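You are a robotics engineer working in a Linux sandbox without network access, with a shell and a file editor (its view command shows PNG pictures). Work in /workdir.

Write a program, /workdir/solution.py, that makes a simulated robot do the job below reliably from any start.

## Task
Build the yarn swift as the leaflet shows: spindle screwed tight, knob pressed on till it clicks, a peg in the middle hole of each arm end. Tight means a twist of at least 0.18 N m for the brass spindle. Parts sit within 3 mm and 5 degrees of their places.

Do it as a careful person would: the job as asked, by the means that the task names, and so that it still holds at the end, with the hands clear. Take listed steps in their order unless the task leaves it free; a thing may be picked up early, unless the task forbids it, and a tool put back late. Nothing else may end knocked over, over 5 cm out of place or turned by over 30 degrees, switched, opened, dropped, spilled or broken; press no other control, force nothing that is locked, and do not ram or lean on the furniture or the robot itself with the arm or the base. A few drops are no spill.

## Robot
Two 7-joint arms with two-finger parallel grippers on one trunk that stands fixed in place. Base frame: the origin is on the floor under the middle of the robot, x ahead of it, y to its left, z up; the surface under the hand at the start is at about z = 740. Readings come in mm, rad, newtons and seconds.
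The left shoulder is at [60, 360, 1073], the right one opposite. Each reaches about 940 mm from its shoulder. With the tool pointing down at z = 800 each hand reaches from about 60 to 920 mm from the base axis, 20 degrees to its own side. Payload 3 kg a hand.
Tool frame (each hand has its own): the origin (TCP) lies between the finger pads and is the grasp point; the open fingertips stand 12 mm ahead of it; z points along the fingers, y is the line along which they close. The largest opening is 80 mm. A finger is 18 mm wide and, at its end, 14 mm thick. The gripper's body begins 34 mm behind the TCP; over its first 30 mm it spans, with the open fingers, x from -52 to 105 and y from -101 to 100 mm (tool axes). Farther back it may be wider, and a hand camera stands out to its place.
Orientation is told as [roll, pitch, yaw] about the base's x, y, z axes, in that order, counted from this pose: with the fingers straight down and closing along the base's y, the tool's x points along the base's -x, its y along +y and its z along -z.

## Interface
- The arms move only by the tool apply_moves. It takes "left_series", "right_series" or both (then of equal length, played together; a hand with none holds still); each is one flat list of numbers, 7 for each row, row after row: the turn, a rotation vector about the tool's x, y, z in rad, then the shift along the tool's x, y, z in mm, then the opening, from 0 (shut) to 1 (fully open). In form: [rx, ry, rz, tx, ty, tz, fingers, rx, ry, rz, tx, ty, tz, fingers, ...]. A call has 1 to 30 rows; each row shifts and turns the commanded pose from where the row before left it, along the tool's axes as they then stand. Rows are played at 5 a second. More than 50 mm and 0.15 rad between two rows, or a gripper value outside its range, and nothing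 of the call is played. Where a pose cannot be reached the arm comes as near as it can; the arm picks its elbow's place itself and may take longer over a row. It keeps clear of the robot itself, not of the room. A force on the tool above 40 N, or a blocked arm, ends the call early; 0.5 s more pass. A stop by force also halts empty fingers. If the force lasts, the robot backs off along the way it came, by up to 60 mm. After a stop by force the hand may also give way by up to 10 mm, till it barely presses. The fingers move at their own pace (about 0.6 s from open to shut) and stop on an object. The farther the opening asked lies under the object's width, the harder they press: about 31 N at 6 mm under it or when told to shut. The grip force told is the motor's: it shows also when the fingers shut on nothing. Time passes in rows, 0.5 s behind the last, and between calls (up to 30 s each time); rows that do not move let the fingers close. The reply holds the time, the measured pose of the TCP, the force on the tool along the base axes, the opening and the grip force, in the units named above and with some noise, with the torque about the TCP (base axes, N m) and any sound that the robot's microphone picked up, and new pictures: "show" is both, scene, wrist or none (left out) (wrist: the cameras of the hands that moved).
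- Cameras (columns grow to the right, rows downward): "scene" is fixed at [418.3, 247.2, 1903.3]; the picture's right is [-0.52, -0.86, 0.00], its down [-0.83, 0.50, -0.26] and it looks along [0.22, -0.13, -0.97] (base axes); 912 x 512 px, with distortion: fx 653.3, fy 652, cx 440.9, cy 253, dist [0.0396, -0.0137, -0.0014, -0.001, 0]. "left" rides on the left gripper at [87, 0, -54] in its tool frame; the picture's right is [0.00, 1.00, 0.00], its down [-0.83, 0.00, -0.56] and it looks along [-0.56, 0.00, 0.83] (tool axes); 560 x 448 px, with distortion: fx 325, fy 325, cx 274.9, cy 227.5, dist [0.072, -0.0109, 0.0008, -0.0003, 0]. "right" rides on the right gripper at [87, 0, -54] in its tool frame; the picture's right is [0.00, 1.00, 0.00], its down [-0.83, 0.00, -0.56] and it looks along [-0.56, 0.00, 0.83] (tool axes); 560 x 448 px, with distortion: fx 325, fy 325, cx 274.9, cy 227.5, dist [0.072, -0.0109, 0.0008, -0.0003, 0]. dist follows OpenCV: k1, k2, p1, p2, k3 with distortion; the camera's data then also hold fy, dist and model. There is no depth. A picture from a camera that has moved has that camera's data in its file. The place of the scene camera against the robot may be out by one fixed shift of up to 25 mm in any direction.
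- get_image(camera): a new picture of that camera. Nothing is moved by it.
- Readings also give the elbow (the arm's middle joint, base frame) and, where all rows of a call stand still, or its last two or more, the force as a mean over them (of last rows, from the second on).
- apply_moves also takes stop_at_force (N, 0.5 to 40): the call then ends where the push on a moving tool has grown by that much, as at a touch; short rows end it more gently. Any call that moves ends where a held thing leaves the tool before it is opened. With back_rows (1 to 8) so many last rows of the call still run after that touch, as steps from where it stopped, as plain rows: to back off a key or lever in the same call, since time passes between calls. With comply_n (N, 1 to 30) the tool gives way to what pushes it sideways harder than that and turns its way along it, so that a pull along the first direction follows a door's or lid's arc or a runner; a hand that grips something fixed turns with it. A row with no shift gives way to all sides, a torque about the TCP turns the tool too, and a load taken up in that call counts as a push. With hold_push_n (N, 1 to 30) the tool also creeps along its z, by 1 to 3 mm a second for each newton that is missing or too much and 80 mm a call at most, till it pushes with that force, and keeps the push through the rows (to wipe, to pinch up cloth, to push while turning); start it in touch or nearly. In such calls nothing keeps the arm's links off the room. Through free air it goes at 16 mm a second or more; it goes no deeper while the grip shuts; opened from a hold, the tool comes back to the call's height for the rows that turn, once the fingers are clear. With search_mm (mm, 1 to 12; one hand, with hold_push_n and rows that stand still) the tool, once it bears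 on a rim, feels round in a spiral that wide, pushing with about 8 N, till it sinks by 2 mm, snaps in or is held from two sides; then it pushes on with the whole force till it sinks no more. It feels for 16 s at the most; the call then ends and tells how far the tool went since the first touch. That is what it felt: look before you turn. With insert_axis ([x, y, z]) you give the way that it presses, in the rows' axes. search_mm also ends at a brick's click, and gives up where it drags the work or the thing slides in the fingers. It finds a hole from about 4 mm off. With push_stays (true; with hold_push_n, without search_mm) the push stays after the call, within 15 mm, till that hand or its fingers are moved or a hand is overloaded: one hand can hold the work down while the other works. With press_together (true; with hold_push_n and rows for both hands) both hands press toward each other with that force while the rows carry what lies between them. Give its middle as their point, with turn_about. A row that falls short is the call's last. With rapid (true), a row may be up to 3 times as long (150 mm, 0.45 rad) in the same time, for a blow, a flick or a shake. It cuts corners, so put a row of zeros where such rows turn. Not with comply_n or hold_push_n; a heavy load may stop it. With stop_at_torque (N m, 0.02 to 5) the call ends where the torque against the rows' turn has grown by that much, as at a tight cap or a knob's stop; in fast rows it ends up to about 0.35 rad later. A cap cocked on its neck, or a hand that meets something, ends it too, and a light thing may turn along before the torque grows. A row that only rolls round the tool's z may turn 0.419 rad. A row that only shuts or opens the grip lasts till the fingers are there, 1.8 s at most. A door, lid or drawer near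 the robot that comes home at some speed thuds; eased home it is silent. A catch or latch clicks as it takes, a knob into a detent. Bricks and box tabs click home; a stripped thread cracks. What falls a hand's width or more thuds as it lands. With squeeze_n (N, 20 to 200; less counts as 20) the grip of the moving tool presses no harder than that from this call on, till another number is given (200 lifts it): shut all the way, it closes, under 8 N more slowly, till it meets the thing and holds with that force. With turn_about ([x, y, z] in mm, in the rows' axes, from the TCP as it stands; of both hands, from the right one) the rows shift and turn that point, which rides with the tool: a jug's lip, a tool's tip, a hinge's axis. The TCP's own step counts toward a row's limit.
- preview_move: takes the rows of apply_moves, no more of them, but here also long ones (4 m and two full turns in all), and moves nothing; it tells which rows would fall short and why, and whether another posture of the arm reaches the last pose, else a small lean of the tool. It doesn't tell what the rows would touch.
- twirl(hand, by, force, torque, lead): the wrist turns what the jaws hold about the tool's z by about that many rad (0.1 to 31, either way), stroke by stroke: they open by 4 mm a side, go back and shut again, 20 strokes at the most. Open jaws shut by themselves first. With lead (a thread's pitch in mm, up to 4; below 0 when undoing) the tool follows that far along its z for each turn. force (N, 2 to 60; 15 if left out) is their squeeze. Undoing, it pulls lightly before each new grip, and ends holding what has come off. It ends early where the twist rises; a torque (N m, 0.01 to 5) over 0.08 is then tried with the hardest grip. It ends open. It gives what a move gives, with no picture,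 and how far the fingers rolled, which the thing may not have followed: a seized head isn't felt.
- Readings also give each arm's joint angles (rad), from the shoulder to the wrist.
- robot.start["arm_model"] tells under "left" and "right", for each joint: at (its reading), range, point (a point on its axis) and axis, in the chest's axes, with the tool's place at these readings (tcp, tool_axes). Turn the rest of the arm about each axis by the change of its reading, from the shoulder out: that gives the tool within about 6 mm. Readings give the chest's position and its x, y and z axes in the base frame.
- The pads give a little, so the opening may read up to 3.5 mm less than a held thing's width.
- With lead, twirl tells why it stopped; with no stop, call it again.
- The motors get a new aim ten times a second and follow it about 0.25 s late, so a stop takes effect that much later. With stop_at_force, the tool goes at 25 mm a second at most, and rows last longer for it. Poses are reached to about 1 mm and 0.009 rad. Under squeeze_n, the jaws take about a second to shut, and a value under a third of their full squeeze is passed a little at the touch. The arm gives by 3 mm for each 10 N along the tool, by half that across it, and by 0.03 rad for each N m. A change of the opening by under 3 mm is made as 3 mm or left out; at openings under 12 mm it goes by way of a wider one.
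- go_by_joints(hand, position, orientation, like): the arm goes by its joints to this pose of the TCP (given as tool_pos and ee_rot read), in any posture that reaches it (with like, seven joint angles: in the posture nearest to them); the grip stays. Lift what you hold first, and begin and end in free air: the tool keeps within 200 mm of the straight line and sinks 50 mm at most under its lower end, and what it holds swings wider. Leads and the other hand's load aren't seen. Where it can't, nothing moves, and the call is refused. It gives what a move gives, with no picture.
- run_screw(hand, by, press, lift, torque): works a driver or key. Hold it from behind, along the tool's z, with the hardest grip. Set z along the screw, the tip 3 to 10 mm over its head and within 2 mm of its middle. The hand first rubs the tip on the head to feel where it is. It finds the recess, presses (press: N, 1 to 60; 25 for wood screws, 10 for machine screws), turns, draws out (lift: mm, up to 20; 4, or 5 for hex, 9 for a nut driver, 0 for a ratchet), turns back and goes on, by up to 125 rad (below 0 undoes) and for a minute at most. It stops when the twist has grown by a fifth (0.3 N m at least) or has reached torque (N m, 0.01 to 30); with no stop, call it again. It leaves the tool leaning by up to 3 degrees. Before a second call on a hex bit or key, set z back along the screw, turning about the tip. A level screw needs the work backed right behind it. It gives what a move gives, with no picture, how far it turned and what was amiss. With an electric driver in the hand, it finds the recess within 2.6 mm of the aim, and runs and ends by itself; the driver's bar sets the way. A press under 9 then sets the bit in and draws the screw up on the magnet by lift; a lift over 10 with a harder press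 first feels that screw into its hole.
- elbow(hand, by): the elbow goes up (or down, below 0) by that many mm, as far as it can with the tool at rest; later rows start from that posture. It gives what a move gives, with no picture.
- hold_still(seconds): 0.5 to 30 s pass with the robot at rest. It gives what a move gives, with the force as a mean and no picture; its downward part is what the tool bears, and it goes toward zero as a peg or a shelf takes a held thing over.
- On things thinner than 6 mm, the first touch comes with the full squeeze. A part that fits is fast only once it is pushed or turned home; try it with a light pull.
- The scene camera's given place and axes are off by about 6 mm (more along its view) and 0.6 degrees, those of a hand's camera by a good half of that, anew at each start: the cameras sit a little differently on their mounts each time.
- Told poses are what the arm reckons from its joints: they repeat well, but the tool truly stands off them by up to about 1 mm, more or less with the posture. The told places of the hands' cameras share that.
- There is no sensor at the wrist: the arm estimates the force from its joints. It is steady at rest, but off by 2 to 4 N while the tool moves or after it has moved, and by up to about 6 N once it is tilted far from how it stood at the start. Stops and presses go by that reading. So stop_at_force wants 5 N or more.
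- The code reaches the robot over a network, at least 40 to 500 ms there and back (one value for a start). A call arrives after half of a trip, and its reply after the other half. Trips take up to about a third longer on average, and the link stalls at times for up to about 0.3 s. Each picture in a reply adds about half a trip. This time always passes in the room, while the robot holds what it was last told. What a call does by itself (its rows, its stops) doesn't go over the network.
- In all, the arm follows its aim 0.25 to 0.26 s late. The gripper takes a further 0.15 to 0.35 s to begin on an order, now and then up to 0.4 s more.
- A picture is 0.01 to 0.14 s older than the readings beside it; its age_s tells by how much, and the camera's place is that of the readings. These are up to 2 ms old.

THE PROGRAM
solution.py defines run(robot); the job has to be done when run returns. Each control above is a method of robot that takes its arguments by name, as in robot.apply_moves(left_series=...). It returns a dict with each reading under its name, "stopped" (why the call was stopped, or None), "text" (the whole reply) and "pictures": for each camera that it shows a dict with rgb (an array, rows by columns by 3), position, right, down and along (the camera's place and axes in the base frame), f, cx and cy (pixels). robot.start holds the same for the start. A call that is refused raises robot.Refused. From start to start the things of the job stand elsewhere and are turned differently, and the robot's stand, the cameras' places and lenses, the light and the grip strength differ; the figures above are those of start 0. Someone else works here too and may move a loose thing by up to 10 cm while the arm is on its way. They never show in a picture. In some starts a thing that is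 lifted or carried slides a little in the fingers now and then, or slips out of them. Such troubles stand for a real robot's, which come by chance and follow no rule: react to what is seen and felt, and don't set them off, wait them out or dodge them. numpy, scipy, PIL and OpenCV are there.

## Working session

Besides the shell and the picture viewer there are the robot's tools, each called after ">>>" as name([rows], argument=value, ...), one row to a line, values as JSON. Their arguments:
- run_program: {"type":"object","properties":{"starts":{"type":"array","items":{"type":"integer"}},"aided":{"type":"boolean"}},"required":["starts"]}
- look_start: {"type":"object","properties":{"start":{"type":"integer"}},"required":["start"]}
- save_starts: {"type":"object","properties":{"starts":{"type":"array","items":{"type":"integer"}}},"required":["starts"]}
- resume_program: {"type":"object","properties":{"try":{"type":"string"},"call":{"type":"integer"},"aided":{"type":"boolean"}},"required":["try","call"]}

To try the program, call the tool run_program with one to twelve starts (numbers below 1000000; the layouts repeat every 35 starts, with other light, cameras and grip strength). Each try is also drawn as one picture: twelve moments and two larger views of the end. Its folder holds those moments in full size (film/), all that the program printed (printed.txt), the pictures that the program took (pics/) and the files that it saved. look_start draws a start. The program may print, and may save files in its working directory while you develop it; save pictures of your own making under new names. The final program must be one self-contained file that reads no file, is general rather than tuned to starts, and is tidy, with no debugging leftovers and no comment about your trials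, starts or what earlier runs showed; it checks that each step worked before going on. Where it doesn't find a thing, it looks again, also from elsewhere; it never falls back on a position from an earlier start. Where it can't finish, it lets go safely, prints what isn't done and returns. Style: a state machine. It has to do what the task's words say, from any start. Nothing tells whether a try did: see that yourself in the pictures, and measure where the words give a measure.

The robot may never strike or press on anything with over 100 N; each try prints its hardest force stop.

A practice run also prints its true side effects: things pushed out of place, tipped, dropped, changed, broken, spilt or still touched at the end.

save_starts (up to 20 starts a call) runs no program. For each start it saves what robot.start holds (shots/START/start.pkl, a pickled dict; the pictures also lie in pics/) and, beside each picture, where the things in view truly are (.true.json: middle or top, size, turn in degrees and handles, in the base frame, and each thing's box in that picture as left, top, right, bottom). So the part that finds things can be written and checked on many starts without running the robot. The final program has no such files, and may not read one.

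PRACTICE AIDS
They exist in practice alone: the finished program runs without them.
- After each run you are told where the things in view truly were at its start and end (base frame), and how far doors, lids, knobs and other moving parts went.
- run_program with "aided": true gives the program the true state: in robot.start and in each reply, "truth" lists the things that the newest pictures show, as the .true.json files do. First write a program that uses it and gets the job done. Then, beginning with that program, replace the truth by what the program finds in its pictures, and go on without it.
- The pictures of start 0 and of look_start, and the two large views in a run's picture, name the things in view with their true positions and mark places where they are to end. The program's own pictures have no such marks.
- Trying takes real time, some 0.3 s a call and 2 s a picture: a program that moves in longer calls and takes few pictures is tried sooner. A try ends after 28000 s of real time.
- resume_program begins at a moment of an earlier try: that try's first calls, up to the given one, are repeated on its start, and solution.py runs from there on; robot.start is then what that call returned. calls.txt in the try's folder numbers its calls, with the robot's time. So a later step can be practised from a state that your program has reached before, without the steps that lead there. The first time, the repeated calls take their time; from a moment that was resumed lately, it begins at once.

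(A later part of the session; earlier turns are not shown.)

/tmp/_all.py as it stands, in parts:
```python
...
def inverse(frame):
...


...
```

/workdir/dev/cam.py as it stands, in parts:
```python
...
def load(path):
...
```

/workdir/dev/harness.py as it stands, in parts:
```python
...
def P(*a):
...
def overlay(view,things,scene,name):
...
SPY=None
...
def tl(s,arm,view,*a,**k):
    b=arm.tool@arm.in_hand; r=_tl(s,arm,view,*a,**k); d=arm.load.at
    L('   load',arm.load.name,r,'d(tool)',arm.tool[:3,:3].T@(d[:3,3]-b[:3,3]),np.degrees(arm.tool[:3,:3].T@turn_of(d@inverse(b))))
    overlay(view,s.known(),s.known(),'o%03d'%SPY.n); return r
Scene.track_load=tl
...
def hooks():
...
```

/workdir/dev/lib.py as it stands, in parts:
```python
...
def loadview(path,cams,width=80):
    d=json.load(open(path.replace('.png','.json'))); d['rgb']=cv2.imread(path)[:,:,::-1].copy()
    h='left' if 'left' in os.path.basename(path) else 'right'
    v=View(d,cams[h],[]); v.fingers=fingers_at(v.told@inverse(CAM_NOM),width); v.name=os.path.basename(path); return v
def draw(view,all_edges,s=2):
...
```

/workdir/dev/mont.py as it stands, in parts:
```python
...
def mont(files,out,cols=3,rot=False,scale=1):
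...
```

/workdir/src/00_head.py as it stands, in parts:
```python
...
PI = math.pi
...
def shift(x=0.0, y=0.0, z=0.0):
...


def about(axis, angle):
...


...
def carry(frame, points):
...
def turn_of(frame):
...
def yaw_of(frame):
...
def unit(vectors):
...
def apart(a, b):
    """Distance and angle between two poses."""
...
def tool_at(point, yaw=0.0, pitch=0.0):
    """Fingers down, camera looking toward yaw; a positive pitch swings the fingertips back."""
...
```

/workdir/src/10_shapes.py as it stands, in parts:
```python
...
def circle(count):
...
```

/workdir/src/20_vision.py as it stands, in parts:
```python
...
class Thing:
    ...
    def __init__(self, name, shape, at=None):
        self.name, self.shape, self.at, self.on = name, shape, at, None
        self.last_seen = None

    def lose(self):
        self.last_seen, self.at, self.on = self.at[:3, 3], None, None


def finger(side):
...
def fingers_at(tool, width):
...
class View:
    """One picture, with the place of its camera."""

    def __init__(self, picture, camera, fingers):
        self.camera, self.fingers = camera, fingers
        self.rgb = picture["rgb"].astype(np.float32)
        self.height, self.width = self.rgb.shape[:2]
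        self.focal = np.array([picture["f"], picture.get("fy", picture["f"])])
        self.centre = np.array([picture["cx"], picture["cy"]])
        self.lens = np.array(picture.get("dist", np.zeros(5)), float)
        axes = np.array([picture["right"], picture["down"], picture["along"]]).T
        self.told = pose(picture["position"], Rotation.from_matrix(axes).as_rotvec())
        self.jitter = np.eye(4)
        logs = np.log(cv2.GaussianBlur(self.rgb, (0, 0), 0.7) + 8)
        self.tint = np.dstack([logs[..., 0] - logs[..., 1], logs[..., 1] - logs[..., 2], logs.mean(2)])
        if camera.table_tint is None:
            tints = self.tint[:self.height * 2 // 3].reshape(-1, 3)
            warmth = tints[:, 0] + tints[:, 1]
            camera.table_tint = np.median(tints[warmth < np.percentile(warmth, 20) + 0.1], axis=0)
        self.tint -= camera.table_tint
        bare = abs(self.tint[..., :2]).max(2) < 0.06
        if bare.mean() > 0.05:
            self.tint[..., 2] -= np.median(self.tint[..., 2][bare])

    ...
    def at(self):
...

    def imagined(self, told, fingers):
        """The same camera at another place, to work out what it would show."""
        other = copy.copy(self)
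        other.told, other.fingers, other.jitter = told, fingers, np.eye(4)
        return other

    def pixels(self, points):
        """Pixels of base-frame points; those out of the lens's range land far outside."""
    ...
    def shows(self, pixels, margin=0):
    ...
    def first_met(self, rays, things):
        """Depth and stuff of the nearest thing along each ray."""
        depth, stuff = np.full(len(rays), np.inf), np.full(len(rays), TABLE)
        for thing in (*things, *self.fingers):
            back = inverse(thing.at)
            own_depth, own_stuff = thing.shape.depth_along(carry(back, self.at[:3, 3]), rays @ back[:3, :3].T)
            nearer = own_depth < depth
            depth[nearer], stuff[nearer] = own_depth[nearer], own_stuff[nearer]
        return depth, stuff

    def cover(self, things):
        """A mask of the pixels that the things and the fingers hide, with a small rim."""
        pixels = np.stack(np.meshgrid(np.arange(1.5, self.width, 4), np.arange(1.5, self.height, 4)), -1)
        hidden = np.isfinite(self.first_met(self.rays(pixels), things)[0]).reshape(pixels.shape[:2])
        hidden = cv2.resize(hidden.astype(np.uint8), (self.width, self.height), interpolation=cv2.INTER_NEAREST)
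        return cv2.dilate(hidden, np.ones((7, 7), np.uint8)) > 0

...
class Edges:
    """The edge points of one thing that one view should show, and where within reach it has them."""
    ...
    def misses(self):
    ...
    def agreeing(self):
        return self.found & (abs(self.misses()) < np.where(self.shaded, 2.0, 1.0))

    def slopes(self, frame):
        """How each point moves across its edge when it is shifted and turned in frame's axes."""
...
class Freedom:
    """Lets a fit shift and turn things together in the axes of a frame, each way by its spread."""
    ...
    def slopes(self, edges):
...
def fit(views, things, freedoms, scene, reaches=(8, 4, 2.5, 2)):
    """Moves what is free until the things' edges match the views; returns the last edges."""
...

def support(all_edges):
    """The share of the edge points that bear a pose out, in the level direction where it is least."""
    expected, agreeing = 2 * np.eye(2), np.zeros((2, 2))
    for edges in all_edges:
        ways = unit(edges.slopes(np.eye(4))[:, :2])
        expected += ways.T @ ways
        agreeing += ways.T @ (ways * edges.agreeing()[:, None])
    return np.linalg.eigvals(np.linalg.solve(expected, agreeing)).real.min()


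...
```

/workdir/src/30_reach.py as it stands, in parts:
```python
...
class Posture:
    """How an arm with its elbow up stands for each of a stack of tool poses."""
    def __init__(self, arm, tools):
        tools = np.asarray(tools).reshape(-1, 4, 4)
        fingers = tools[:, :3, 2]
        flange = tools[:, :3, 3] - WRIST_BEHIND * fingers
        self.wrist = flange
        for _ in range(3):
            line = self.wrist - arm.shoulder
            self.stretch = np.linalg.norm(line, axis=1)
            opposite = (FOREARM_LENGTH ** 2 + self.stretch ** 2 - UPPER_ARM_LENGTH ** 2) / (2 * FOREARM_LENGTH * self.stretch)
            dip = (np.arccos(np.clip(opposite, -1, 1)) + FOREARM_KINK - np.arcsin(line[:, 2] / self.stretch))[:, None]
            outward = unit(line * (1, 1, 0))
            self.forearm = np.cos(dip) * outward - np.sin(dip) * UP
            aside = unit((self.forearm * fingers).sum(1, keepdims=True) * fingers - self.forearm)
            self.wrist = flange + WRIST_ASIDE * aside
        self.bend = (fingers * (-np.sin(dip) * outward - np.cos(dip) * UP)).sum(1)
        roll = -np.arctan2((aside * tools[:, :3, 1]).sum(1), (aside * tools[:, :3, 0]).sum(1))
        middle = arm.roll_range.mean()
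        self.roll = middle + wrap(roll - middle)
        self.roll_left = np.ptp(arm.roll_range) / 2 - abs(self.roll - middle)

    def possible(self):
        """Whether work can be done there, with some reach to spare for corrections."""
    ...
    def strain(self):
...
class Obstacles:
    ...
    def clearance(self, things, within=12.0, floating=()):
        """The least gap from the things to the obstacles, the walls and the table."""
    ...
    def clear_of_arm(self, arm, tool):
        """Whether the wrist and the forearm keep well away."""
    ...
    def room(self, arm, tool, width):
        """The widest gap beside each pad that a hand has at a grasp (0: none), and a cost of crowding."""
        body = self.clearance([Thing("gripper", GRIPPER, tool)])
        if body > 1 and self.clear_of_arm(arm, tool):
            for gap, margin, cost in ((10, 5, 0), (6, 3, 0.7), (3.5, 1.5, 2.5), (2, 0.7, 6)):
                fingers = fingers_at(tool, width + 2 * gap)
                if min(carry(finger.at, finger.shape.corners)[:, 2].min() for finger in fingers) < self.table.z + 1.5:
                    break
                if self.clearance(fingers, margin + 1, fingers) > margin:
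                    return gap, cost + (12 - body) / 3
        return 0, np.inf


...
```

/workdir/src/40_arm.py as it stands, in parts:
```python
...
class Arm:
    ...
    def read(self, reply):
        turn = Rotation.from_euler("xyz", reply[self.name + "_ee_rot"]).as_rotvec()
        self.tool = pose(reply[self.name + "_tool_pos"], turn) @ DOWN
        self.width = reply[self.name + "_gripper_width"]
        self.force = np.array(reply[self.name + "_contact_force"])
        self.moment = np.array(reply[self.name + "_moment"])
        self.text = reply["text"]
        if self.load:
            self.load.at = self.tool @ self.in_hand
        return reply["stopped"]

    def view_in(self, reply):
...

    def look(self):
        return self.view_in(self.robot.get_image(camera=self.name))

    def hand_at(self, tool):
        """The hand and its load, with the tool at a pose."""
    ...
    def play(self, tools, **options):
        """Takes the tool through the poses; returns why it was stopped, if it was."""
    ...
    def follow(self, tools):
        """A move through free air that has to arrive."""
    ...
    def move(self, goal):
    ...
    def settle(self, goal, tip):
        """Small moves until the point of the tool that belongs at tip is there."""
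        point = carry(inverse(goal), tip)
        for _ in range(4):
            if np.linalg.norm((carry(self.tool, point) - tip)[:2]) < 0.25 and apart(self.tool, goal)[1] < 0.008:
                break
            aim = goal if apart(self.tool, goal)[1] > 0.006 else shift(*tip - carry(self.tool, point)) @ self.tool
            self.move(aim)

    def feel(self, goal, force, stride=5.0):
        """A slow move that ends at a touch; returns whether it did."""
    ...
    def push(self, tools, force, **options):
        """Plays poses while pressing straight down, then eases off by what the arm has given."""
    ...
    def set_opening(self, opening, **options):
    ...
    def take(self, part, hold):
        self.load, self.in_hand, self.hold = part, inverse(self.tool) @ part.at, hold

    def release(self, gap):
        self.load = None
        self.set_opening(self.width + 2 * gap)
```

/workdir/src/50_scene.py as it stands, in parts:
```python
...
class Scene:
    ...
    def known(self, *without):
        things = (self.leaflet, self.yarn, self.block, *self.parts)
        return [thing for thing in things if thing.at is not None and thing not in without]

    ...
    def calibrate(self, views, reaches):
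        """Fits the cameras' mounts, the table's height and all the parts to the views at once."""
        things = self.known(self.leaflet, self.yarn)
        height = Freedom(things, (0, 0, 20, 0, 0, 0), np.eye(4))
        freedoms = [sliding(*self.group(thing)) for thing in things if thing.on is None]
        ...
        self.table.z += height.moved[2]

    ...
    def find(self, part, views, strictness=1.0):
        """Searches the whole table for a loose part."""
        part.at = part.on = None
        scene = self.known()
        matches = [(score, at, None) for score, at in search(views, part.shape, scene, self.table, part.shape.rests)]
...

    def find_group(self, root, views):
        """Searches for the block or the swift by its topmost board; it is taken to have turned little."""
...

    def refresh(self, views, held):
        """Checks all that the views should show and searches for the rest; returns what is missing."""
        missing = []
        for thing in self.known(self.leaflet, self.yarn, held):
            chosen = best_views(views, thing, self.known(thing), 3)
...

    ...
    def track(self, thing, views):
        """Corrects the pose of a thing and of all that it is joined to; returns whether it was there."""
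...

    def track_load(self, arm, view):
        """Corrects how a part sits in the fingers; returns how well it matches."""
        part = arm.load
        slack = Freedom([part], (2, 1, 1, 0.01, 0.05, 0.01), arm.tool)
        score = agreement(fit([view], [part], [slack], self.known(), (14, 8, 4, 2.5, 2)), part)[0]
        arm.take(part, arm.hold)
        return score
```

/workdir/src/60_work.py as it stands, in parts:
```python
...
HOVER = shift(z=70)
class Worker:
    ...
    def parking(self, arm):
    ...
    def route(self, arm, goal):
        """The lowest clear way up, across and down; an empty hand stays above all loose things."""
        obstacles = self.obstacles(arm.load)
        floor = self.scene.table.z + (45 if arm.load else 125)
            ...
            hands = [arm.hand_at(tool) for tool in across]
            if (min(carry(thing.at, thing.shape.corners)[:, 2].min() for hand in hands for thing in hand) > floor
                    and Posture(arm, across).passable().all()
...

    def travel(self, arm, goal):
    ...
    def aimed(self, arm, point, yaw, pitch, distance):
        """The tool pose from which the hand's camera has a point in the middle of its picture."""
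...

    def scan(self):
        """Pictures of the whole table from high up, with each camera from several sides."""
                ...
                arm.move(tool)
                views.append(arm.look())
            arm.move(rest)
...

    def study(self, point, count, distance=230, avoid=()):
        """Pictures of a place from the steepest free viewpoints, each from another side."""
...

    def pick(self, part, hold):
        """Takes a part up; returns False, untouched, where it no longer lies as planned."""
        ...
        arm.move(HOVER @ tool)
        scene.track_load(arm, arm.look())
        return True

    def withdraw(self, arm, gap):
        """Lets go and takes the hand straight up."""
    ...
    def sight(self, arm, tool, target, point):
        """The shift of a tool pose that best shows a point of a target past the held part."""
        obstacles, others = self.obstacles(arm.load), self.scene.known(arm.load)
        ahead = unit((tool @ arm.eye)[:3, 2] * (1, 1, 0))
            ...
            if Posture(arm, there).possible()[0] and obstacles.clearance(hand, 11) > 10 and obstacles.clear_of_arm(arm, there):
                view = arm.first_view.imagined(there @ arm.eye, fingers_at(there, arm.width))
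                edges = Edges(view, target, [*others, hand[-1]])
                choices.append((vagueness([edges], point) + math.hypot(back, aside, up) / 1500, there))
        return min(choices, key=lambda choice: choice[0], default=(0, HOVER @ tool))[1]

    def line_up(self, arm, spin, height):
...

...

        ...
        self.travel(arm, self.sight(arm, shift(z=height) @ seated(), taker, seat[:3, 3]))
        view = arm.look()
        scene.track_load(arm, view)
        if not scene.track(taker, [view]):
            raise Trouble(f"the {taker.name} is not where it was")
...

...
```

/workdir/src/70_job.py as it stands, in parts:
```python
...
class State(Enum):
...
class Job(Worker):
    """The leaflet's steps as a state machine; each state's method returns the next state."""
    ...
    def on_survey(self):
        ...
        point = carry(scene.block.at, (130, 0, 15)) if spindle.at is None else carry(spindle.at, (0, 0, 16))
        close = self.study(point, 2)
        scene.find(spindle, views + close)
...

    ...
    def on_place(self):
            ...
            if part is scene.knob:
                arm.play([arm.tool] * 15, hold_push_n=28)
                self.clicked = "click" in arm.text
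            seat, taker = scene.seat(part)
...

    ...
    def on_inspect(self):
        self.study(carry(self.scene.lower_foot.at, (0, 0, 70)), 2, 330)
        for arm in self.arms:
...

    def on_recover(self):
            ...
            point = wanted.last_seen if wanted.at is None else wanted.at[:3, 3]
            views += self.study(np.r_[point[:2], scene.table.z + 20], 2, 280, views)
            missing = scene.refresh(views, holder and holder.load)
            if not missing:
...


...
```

View /tmp/a.png

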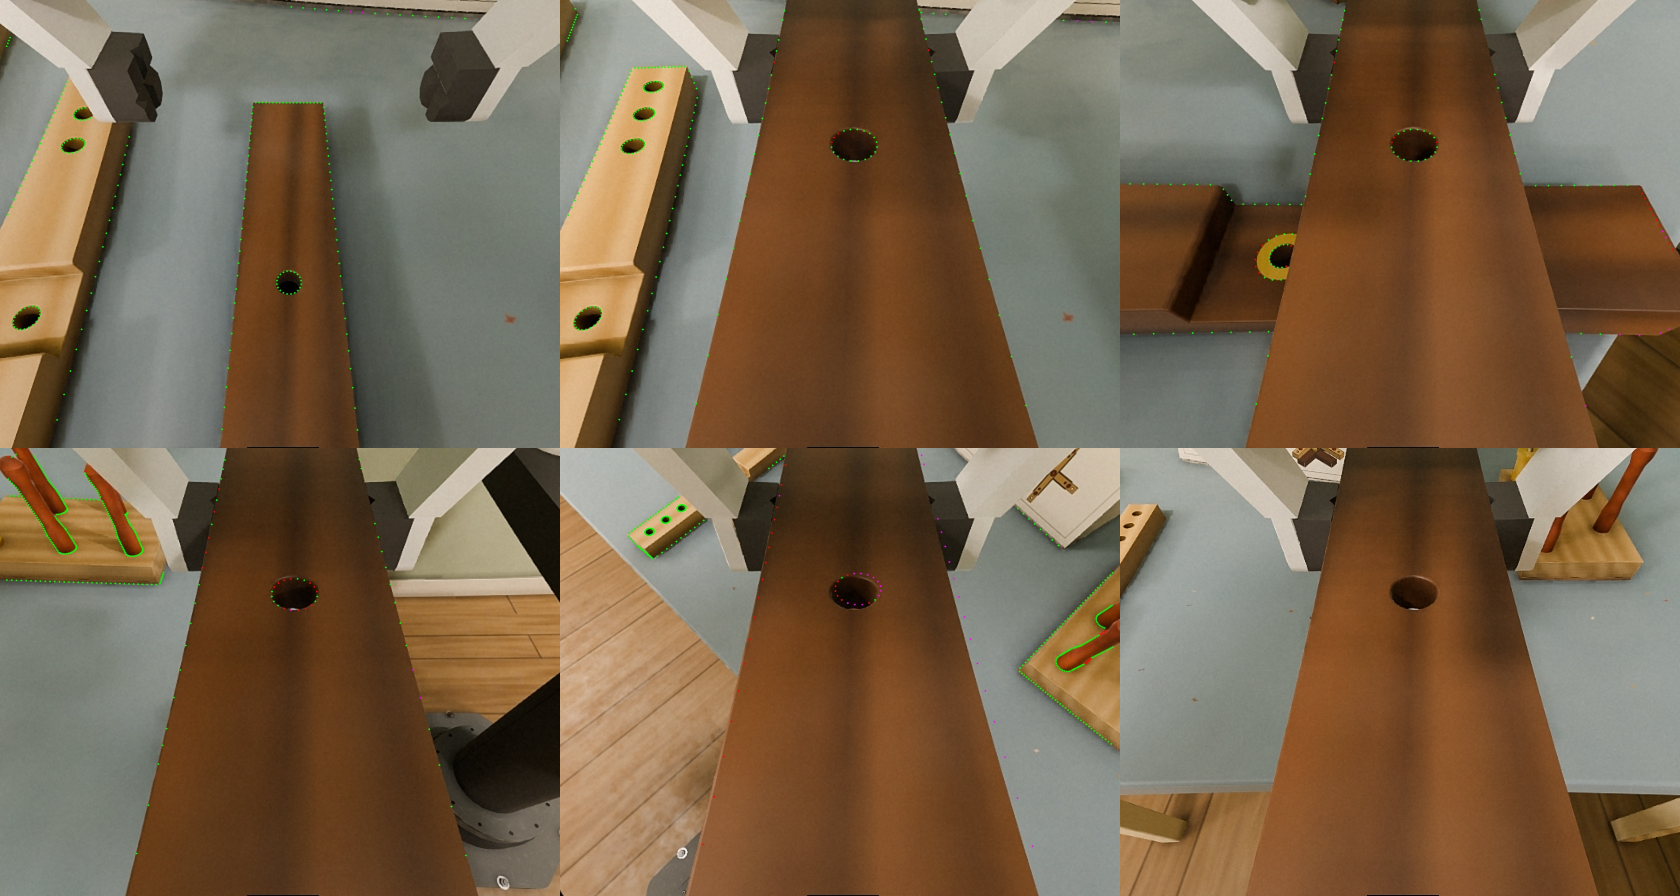

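```bash
cd /workdir; python - <<'EOF'
p='/workdir/src/20_vision.py'; s=open(p).read()
s=s.replace('''        return self.found & (abs(self.misses()) < np.where(self.shaded, 2.0, 1.0))''',
'''        distances = np.linalg.norm(carry(self.thing.at, self.local) - self.view.at[:3, 3], axis=1)
        tolerance = np.clip(0.6 * self.view.focal[0] / distances, 1, 2)
        return self.found & (abs(self.misses()) < tolerance + self.shaded)''')
s=s.replace("self.last_seen = None\n","self.last_seen, self.held = None, False\n")
s=s.replace("self.last_seen, self.at, self.on = self.at[:3, 3], None, None","self.last_seen, self.at, self.on, self.held = self.at[:3, 3], None, None, False")
s=s.replace("self.camera, self.fingers = camera, fingers","self.camera, self.hand = camera, hand")
s=s.replace('''    """One picture, with the place of its camera."""

    def __init__(self, picture, camera, fingers):''','''    """One picture, with the place of its camera; hand lists the fingers and what they held."""

    def __init__(self, picture, camera, hand):''')
s=s.replace("def imagined(self, told, fingers):","def imagined(self, told, hand):").replace("other.told, other.fingers, other.jitter = told, fingers, np.eye(4)","other.told, other.hand, other.jitter = told, hand, np.eye(4)")
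s=s.replace("(*things, *self.fingers)","(*things, *self.hand)")
s=s.replace('''    def cover(self''','''    def sees(self, points, things):
        lines = points - self.at[:3, 3]
        return self.shows(self.pixels(points), 10) & (self.first_met(unit(lines), things)[0] > np.linalg.norm(lines, axis=1))

    def cover(self''')
open(p,'w').write(s)

p='/workdir/src/40_arm.py'; s=open(p).read()
s=s.replace('''    def look(self):
        return self.view_in(self.robot.get_image(camera=self.name))
''','''    def picture(self):
        return self.view_in(self.robot.get_image(camera=self.name))

    def view_from(self, tool):
        return self.first_view.imagined(tool @ self.eye, self.hand_at(tool)[1:])
''')
s=s.replace('''        self.load, self.in_hand, self.hold = part, inverse(self.tool) @ part.at, hold
''','''        self.load, self.in_hand, self.hold = part, inverse(self.tool) @ part.at, hold
        part.on, part.held = None, True
''')
s=s.replace('''        self.load = None
        self.set_opening(self.width + 2 * gap)''','''        if self.load:
            self.load.held, self.load = False, None
        self.set_opening(self.width + 2 * gap)''')
s=s.replace('''        for _ in range(4):
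            if np.linalg.norm((carry(self.tool, point) - tip)[:2]) < 0.25 and apart(self.tool, goal)[1] < 0.008:
                break
            aim = goal if apart(self.tool, goal)[1] > 0.006 else shift(*tip - carry(self.tool, point)) @ self.tool
            self.move(aim)''','''        for _ in range(3):
            miss, askew = tip - carry(self.tool, point), apart(self.tool, goal)[1] > 0.01
            if np.linalg.norm(miss[:2]) < 0.3 and not askew:
                break
            self.move(goal if askew else shift(*miss) @ self.tool)''')
open(p,'w').write(s)

p='/workdir/src/50_scene.py'; s=open(p).read()
s=s.replace("if thing.at is not None and thing not in without]","if thing.at is not None and not thing.held and thing not in without]")
s=s.replace("def refresh(self, views, held):","def refresh(self, views):").replace("self.known(self.leaflet, self.yarn, held)","self.known(self.leaflet, self.yarn)")
a=s.index("    def track_load")
s=s[:a]+'''    def track_load(self, arm, view):
        """Corrects how a part sits in the fingers, by much only where it clearly slid."""
        part, before, matches = arm.load, arm.load.at, []
        for spread, reaches, doubt in (((0.3, 0.7, 0.3, 0.003, 0.004, 0.003), (5, 3, 2), 0),
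                                       ((4, 0.7, 4, 0.01, 0.1, 0.01), (24, 14, 8, 4, 2.5), 0.1)):
            part.at = before
            all_edges = fit([view], [part], [Freedom([part], spread, arm.tool)], [*self.known(), part], reaches)
            matches.append((support(all_edges, view.at) - doubt, part.at))
        score, part.at = max(matches, key=lambda match: match[0])
        arm.take(part, arm.hold)
        return score
'''
open(p,'w').write(s)

p='/workdir/src/20_vision.py'; s=open(p).read()
s=s.replace('''def support(all_edges):
    """The share of the edge points that bear a pose out, in the level direction where it is least."""''','''def support(all_edges, frame=np.eye(4)):
    """The share of the edge points that bear a pose out, the way in frame's x and y where it is least."""''')
s=s.replace("ways = unit(edges.slopes(np.eye(4))[:, :2])","ways = unit(edges.slopes(frame)[:, :2])")
open(p,'w').write(s)

p='/workdir/src/60_work.py'; s=open(p).read()
s=s.replace("self.obstacles(arm.load), self.scene.known(arm.load)","self.obstacles(), self.scene.known()").replace("self.obstacles(arm.load)","self.obstacles()")
a=s.index("    def study("); b=s.index("    def pick(")
s=s[:a]+'''    def study(self, point, radius, count, earlier=()):
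        """Pictures from the free viewpoints that add the most to what is seen around a point."""
        arms = [arm for arm in self.arms if arm.load] or self.arms
        obstacles, floor = self.obstacles(), self.scene.table.z + 128
        targets = point + radius * np.r_[circle(12), 0.6 * circle(8), 0.2 * circle(3)]
        screens = [thing for thing in self.scene.known() if np.linalg.norm(thing.at[:3, 3] - point) > 35]
        choices = []
        for arm, yaw, pitch, far in itertools.product(arms, np.arange(12) * PI / 6, (0, 0.25, 0.5), (0, 60, 130)):
            for aside in (-100, 100) if arm.load else (0,):
                tool = self.aimed(arm, point, yaw, pitch, 210 + 0.6 * radius + far) @ shift(y=aside)
                posture, hand = Posture(arm, tool), arm.hand_at(tool)
                if (posture.possible()[0] and lowest(hand) > floor and obstacles.clearance(hand, 26) > 25
                        and obstacles.clear_of_arm(arm, tool)):
                    view = arm.view_from(tool)
                    cost = posture.strain()[0] + far / 80 - 2 * pitch + (apart(arm.tool, self.parking(arm))[0] < 30)
                    choices.append((cost, arm, tool, view.at[:3, 3], view.sees(targets, screens)))
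        views = list(earlier)
        while choices and len(views) < len(earlier) + count:
            worth = 6 / len(targets) / (1 + sum(view.sees(targets, screens) for view in views))
            eyes = np.array([point] + [view.at[:3, 3] for view in views])
            choices.sort(key=lambda choice: choice[0] - np.sum(worth * choice[4])
                         + np.clip(150 - np.linalg.norm(eyes - choice[3], axis=1), 0, None).sum() / 30)
            _, arm, tool, _, _ = choices.pop(0)
            self.travel(arm, tool)
            views.append(self.look(arm))
        return views[len(earlier):]

'''+s[b:]
s=s.replace('''    def scan(self):''','''    def look(self, arm):
        view = arm.picture()
        if arm.load:
            self.scene.track_load(arm, view)
            view.hand = arm.hand_at(arm.tool)[1:]
        return view

    def scan(self):''')
s=s.replace("scene.track_load(arm, arm.look())","self.look(arm)")
s=s.replace("        view = arm.look()\n        scene.track_load(arm, view)\n        if not scene.track(taker, [view]):","        if not scene.track(taker, [self.look(arm)]):")
s=s.replace("arm.look()","self.look(arm)")
s=s.replace("        part.on = None\n","")
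s=s.replace('''                view = arm.first_view.imagined(there @ arm.eye, fingers_at(there, arm.width))
                edges = Edges(view, target, [*others, hand[-1]])
''','''                edges = Edges(arm.view_from(there), target, others)
''')
s=s.replace("if (min(carry(thing.at, thing.shape.corners)[:, 2].min() for hand in hands for thing in hand) > floor","if (min(map(lowest, hands)) > floor")
open(p,'w').write(s)

p='/workdir/src/30_reach.py'; s=open(p).read()
s=s.replace("if min(carry(finger.at, finger.shape.corners)[:, 2].min() for finger in fingers) < self.table.z + 1.5:","if lowest(fingers) < self.table.z + 1.5:")
s+='''

def lowest(things):
    return min(carry(thing.at, thing.shape.corners)[:, 2].min() for thing in things)
'''
open(p,'w').write(s)

p='/workdir/src/70_job.py'; s=open(p).read()
s=s.replace("scene.track_load(arm, arm.look())","self.look(arm)").replace("arm.look()","self.look(arm)")
s=s.replace("self.study(point, 2)","self.study(point, 45, 2)").replace("(0, 0, 70)), 2, 330)","(0, 0, 70)), 150, 2)")
s=s.replace("scene.table.z + 20], 2, 280, views)","scene.table.z + 20], 130, 2, views)").replace("scene.refresh(views, holder and holder.load)","scene.refresh(views)")
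s=s.replace('''arm.play([arm.tool] * 15, hold_push_n=28)
                self.clicked = "click" in arm.text''','''arm.push([arm.tool] * 15, 28)
                self.clicked = True''')
open(p,'w').write(s)
p='/workdir/dev/harness.py'; s=open(p).read()
s=s.replace("overlay(view,s.known(),s.known(),'o%03d'%SPY.n); return r","overlay(view,s.known()+[arm.load],s.known()+[arm.load],'l%03d'%SPY.n); return r")
open(p,'w').write(s)
p='/workdir/dev/lib.py'; s=open(p).read()
s=s.replace("v.fingers=","v.hand=")
open(p,'w').write(s)
EOF
cat > dev/e2.py <<'EOF'
def on_screw(s):
    sc=s.scene; sp=sc.spindle
    arm=min(s.arms,key=lambda a:Posture(a,tool_at(sp.at[:3,3])).stretch[0])
    def tool_roll(r,z):
        t=tool_at(carry(sp.at,(0,0,z))); return t@about('z',r-Posture(arm,t).roll[0])
    r0=arm.roll_range[0]+0.3
    s.travel(arm,HOVER@tool_roll(r0,36)); sc.track(sp,[s.look(arm)])
    arm.opening=42; t=tool_roll(r0,36); arm.follow([HOVER@t]*3); arm.feel(t,10)
    tot=0; F=20
    for stroke in range(5):
        arm.set_opening(0); a=arm.tool
        arm.play([a@about('z',0.4*i)@shift(z=0.08*i) for i in range(1,13)]); tot+=4.8
        arm.set_opening(42); a=arm.tool
        arm.play([a@about('z',-0.4*i) for i in range(1,13)]); arm.move(tool_roll(r0,36-tot*0.2))
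    sp.at=shift(z=-tot*0.2)@sp.at
    P(sc.track(sp,[s.look(arm)]),sc.track(sc.lower_foot,[s.look(arm)]))
    for stroke in range(2):
        arm.set_opening(0); out=[]
        for k in range(16):
            a=arm.tool; arm.play([a@about('z',0.1*i) for i in (1,2,3,3)],hold_push_n=F); tot+=turn_of(inverse(a)@arm.tool)[2]; out.append('%.1f:%.2f'%(tot,arm.moment[2]))
            v=arm.picture(); cv2.imwrite('t%d_%02d.png'%(stroke,k),v.rgb[::-1,::-1,::-1].astype(np.uint8))
        P(*out,arm.tool[2,3])
        arm.play([shift(z=0.35*F)@arm.tool]); arm.set_opening(42); a=arm.tool
        arm.play([a@about('z',-0.4*i) for i in range(1,13)]); arm.move(tool_roll(r0,35))
    y=yaw_of(sc.lower_foot.at); s.withdraw(arm,5); sp.at[2,3]=sc.table.z+20
    v=s.look(arm); P(sc.find_group(sc.lower_foot,[v]),sc.track(sp,[v]),np.degrees(yaw_of(sc.lower_foot.at)-y))
    s.tight=True
    return State.CHOOSE
Job.on_screw=on_screw
hooks()
EOF
./mk harness e2
```

```text
(no output)
```

>>> run_program(starts=[4,5])

```text
start 4: the program ran to its end; ended at 753 s after 395 calls; force stops 2, the hardest at 40 N; side effects: none; picture: runs/016_start4/film.png
truly, at the start (base frame, mm): 
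truly, at the end (base frame, mm): lower foot middle [651.0, 20.0, 750.0], turned -102.0 degrees; upper foot middle [651.0, 20.0, 750.0], turned 168.0 degrees; swift arm middle [650.0, 20.0, 801.0], turned 78.0 degrees; swift arm middle [650.0, 20.0, 801.0], turned -12.0 degrees; yarn peg middle [758.0, -3.0, 844.0], turned -102.0 degrees; yarn peg middle [674.0, 127.0, 844.0], turned -89.0 degrees; yarn peg middle [627.0, -88.0, 844.0], turned -133.0 degrees; yarn peg middle [543.0, 43.0, 844.0], turned -88.0 degrees; top knob middle [651.0, 20.0, 828.0], turned -55.0 degrees; peg block middle [616.0, -281.0, 752.0], turned -118.0 degrees
lower foot in 1 [ 1.3 -1.6  0.3]
place: the upper foot slipped out of the fingers
upper foot in 1 [ 0.2  0.3 -0.2]
pick: the spindle is not where it was
spindle in 1 [-0.1 -0.1 -0.8]
True False
24.3:-0.08 24.6:-0.02 24.9:0.01 25.2:0.11 25.5:0.02 25.8:0.16 26.1:0.41 26.4:0.14 26.7:0.32 27.0:0.24 27.1:-0.13 27.4:0.19 27.7:0.17 28.0:0.00 28.3:0.05 28.4:-0.01 791.9
28.7:0.07 29.0:0.04 29.3:0.15 29.6:0.24 29.9:0.37 30.2:0.28 30.5:0.14 30.8:0.29 31.1:0.26 31.4:0.26 31.7:0.28 32.0:0.32 32.3:0.12 32.6:0.18 32.9:0.29 33.2:0.32 772.1
True True 29.96
lower arm in 1 [ 0.2 -0.2  0.1]
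upper arm in 3 [-2.  0. -1.]
knob in 3 [ 3.2  2.8 17.4]
place: the knob did not go in
knob in 3 [-2.2 -0.6  7.8]
place: the knob is not where it was put
peg in 1 [-0.8  0.4 -4.3]
peg in 1 [-0.3  0.9 -5. ]
peg in 1 [ 0.1  0.3 -4.1]
peg in 1 [ 0.2 -0.3 -2.9]

start 5: the program ran to its end; ended at 462 s after 273 calls; force stops 0; side effects: none; picture: runs/016_start5/film.png
truly, at the start (base frame, mm): 
truly, at the end (base frame, mm): lower foot middle [451.0, 87.0, 750.0], turned 106.0 degrees; upper foot middle [451.0, 87.0, 750.0], turned -164.0 degrees; swift arm middle [451.0, 86.0, 801.0], turned 16.0 degrees; swift arm middle [451.0, 86.0, 801.0], turned -74.0 degrees; yarn peg middle [679.0, -64.0, 798.0], turned -91.0 degrees; yarn peg middle [712.0, -135.0, 798.0], turned -91.0 degrees; yarn peg middle [749.0, -66.0, 798.0], turned -91.0 degrees; yarn peg middle [782.0, -137.0, 798.0], turned -91.0 degrees; brass spindle middle [451.0, 87.0, 783.0], turned -131.0 degrees; top knob middle [451.0, 87.0, 828.0], turned -169.0 degrees; peg block middle [753.0, -101.0, 752.0], turned -91.0 degrees
lower foot in 1 [-0.2 -1.1 -0.6]
upper foot in 1 [ 1.1 -0.2  0.4]
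spindle in 1 [-0.5 -0.3 -1.7]
True False
24.3:0.01 24.6:0.06 24.9:0.14 25.2:-0.12 25.5:0.00 25.8:0.11 26.1:0.09 26.4:0.34 26.7:0.39 27.0:0.40 27.3:0.31 27.6:0.42 27.9:0.52 28.2:0.35 28.5:0.45 28.8:0.46 792.3
29.1:0.15 29.4:0.22 29.7:0.28 30.0:0.28 30.3:0.30 30.6:0.32 30.9:0.32 31.2:0.20 31.5:0.36 31.8:0.34 32.1:0.25 32.4:0.30 32.7:0.23 33.0:0.28 33.3:0.29 33.6:0.26 772.5
False False 0.0
place: the spindle is not where it was
lower arm in 1 [ 0.5 -0.7  0. ]
upper arm in 1 [0.2 0.1 0.1]
knob in 3 [-1.1  2.3  6.3]
place: the knob is not where it was put
recover: the right hand did not get through: out of reach
recover: the right hand did not get through: out of reach
recover: the right hand did not get through: out of reach
recover: the right hand did not get through: out of reach
```

```bash
cd /workdir/runs/016_start5; python - <<'EOF'
import sys; sys.path.insert(0,'/workdir/dev')
from mont import *
ims=[cv2.imread('t%d_%02d.png'%(s,k))[20:220,180:380] for s in (0,1) for k in range(0,16,1)]
mont(ims,'/tmp/a.png',8)
EOF
cut -c1-150 log.txt | sed -n '/on_screw/,/on_pick/p' | grep -v "err\|pic" | sed "s/{'hold_push_n': 20}/push/" | sed -n '28,75p'
```

```text
#116 mv12 l  t241 [515.   86.3 796.8] F [-1.1  0.5  0.3] M [-0.01  0.08 -0.1 ] w 30.6  
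#117 mv1 l  t242 [515.   86.3 796.8] F [-0.4 -0.3  0.3] M [-0.01  0.12 -0.08] w 41.6  
#118 mv12 l  t245 [515.3  86.5 796.5] F [ 0.5 -0.4 -0.4] M [ 0.09  0.09 -0.09] w 41.6  
#119 mv2 l  t246 [514.3  85.6 796.6] F [-0.9 -0.3  0.5] M [ 0.09  0.02 -0.1 ] w 41.6  
   track spindle True 0.59/90 sup 0.57 vague 0.19 d [ 0.77 -0.04 -0.15] [0.01 0.08 1.64]
   track lower foot False 0.06/48 sup 0.05 vague 0.37 d [0. 0. 0.] [0. 0. 0.]
True False
#122 mv1 l  t249 [514.2  85.4 796.7] F [ 0.1 -0.2  0.9] M [0.11 0.04 0.01] w 30.6  
#123 mv4 l push t250 [514.   85.5 796.6] F [-7.8  4.1 21.3] M [0.12 0.03 0.01] w 30.6  
#125 mv4 l push t252 [513.9  85.6 796.5] F [-7.1  3.4 19. ] M [ 0.2  -0.1   0.06] w 30.6  
#127 mv4 l push t254 [514.1  85.4 796.2] F [-7.   3.7 19.1] M [0.09 0.02 0.14] w 30.6  
#129 mv4 l push t255 [514.1  85.5 796. ] F [-5.9  4.2 21. ] M [ 0.15  0.02 -0.12] w 30.6  
#131 mv4 l push t257 [514.3  85.7 795.8] F [-3.7  4.5 18.9] M [-0.07  0.03  0.  ] w 30.6  
#133 mv4 l push t259 [514.4  85.9 795.5] F [-3.9  3.7 20.2] M [0.02 0.09 0.11] w 30.6  
#135 mv4 l push t261 [515.4  85.6 794.3] F [-2.5  4.6 18.8] M [0.02 0.14 0.09] w 30.6  
#137 mv4 l push t262 [515.9  84.2 792.4] F [-0.5  0.  18.1] M [-0.11  0.12  0.34] w 30.6  
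#139 mv4 l push t264 [515.7  83.1 792.4] F [ 1.2 -1.1 20.9] M [-0.03  0.29  0.39] w 30.6  
#141 mv4 l push t266 [514.8  83.1 792.4] F [-0.9 -1.5 20.3] M [-0.04  0.12  0.4 ] w 30.6  
#143 mv4 l push t267 [513.6  82.  792.5] F [-6.4 -1.9 21.3] M [0.18 0.03 0.31] w 30.6  
#145 mv4 l push t269 [515.5  83.9 792.5] F [-1.8 -0.2 19.7] M [ 0.27 -0.09  0.42] w 30.6  
#147 mv4 l push t271 [514.3  84.  792.3] F [-4.4 -0.1 19. ] M [ 0.   -0.22  0.52] w 30.6  
#149 mv4 l push t273 [516.3  84.3 792.3] F [-0.4  3.  20.6] M [-0.15 -0.25  0.35] w 30.6  
#151 mv4 l push t274 [515.8  84.5 792.2] F [-1.   1.9 19.1] M [-0.08 -0.2   0.45] w 30.6  
#153 mv4 l push t276 [516.1  84.7 792.3] F [ 2.9  2.8 19. ] M [-0.17 -0.05  0.46] w 30.6  
24.3:0.01 24.6:0.06 24.9:0.14 25.2:-0.12 25.5:0.00 25.8:0.11 26.1:0.09 26.4:0.34 26.7:0.39 27.0:0.40 27.3:0.31 27.6:0.42 27.9:0.52 28.2:0.35 28.5:0.45
#155 mv1 l  t277 [514.3  84.9 792.4] F [0.6 0.5 3.1] M [-0.32  0.   -0.03] w 30.6  
#156 mv1 l  t278 [513.6  85.7 791.4] F [ 0.3 -0.3 -0.4] M [0.06 0.04 0.02] w 41.4  
#157 mv12 l  t282 [514.1  85.4 791.2] F [-0.5  1.1  0.1] M [ 0.05 -0.06  0.  ] w 41.6  
#158 mv2 l  t283 [515.2  85.8 795.4] F [-0.2 -0.6 -1.7] M [ 0.06  0.04 -0.09] w 41.4  
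#159 mv1 l  t284 [515.1  85.9 795.5] F [ 0.1 -1.2 -1.6] M [ 0.06  0.03 -0.02] w 0.0  
#160 mv4 l push t286 [514.4  86.  772.7] F [-1.2  0.   1.9] M [ 0.03 -0.14  0.15] w 0.0  
#162 mv4 l push t288 [518.4  85.2 772.3] F [ 0.   2.  19.2] M [-0.21  0.23  0.22] w 0.0  
#164 mv4 l push t289 [520.1  84.8 772.4] F [ 5.9  0.7 18.9] M [0.13 0.34 0.28] w 0.0  
#166 mv4 l push t291 [518.5  83.3 772.4] F [ 3.7 -2.  18.6] M [0.   0.26 0.28] w 0.0  
#168 mv4 l push t293 [519.   82.4 772.5] F [ 3.3 -5.3 22.1] M [0.05 0.31 0.3 ] w 0.0  
#170 mv4 l push t294 [517.1  81.4 772.4] F [ 2.  -6.6 20.3] M [0.23 0.35 0.32] w 0.0  
#172 mv4 l push t296 [517.4  81.5 772.5] F [ 0.3 -6.9 20.3] M [0.23 0.21 0.32] w 0.0  
#174 mv4 l push t298 [516.6  81.9 772.4] F [-0.9 -5.3 20.1] M [0.46 0.24 0.2 ] w 0.0  
#176 mv4 l push t300 [515.6  83.3 772.5] F [-5.  -1.7 19.7] M [0.58 0.03 0.36] w 0.0  
#178 mv4 l push t301 [515.2  82.6 772.5] F [-2.5 -5.1 20. ] M [0.61 0.08 0.34] w 0.0  
#180 mv4 l push t303 [514.6  83.3 772.4] F [-6.4 -1.5 20.4] M [ 0.45 -0.21  0.25] w 0.0  
#182 mv4 l push t305 [514.7  84.8 772.5] F [-4.9  1.2 18.9] M [ 0.53 -0.42  0.3 ] w 0.0  
#184 mv4 l push t306 [515.3  85.1 772.3] F [-3.1  0.6 21. ] M [ 0.28 -0.31  0.23] w 0.0  
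#186 mv4 l push t308 [516.1  85.2 772.4] F [-3.9  4.1 20.7] M [ 0.04 -0.54  0.28] w 0.0  
#188 mv4 l push t310 [515.8  85.6 772.3] F [-4.9  3.  18. ] M [ 0.08 -0.71  0.29] w 0.0  
#190 mv4 l push t312 [517.3  85.4 772.5] F [-0.1  1.9 17.8] M [-0.22 -0.43  0.26] w 0.0  
29.1:0.15 29.4:0.22 29.7:0.28 30.0:0.28 30.3:0.30 30.6:0.32 30.9:0.32 31.2:0.20 31.5:0.36 31.8:0.34 32.1:0.25 32.4:0.30 32.7:0.23 33.0:0.28 33.3:0.29 
#192 mv1 l  t313 [516.   85.9 772.6] F [ 2.5 -0.6  4.3] M [ 0.21 -0.14  0.  ] w 0.0  
```

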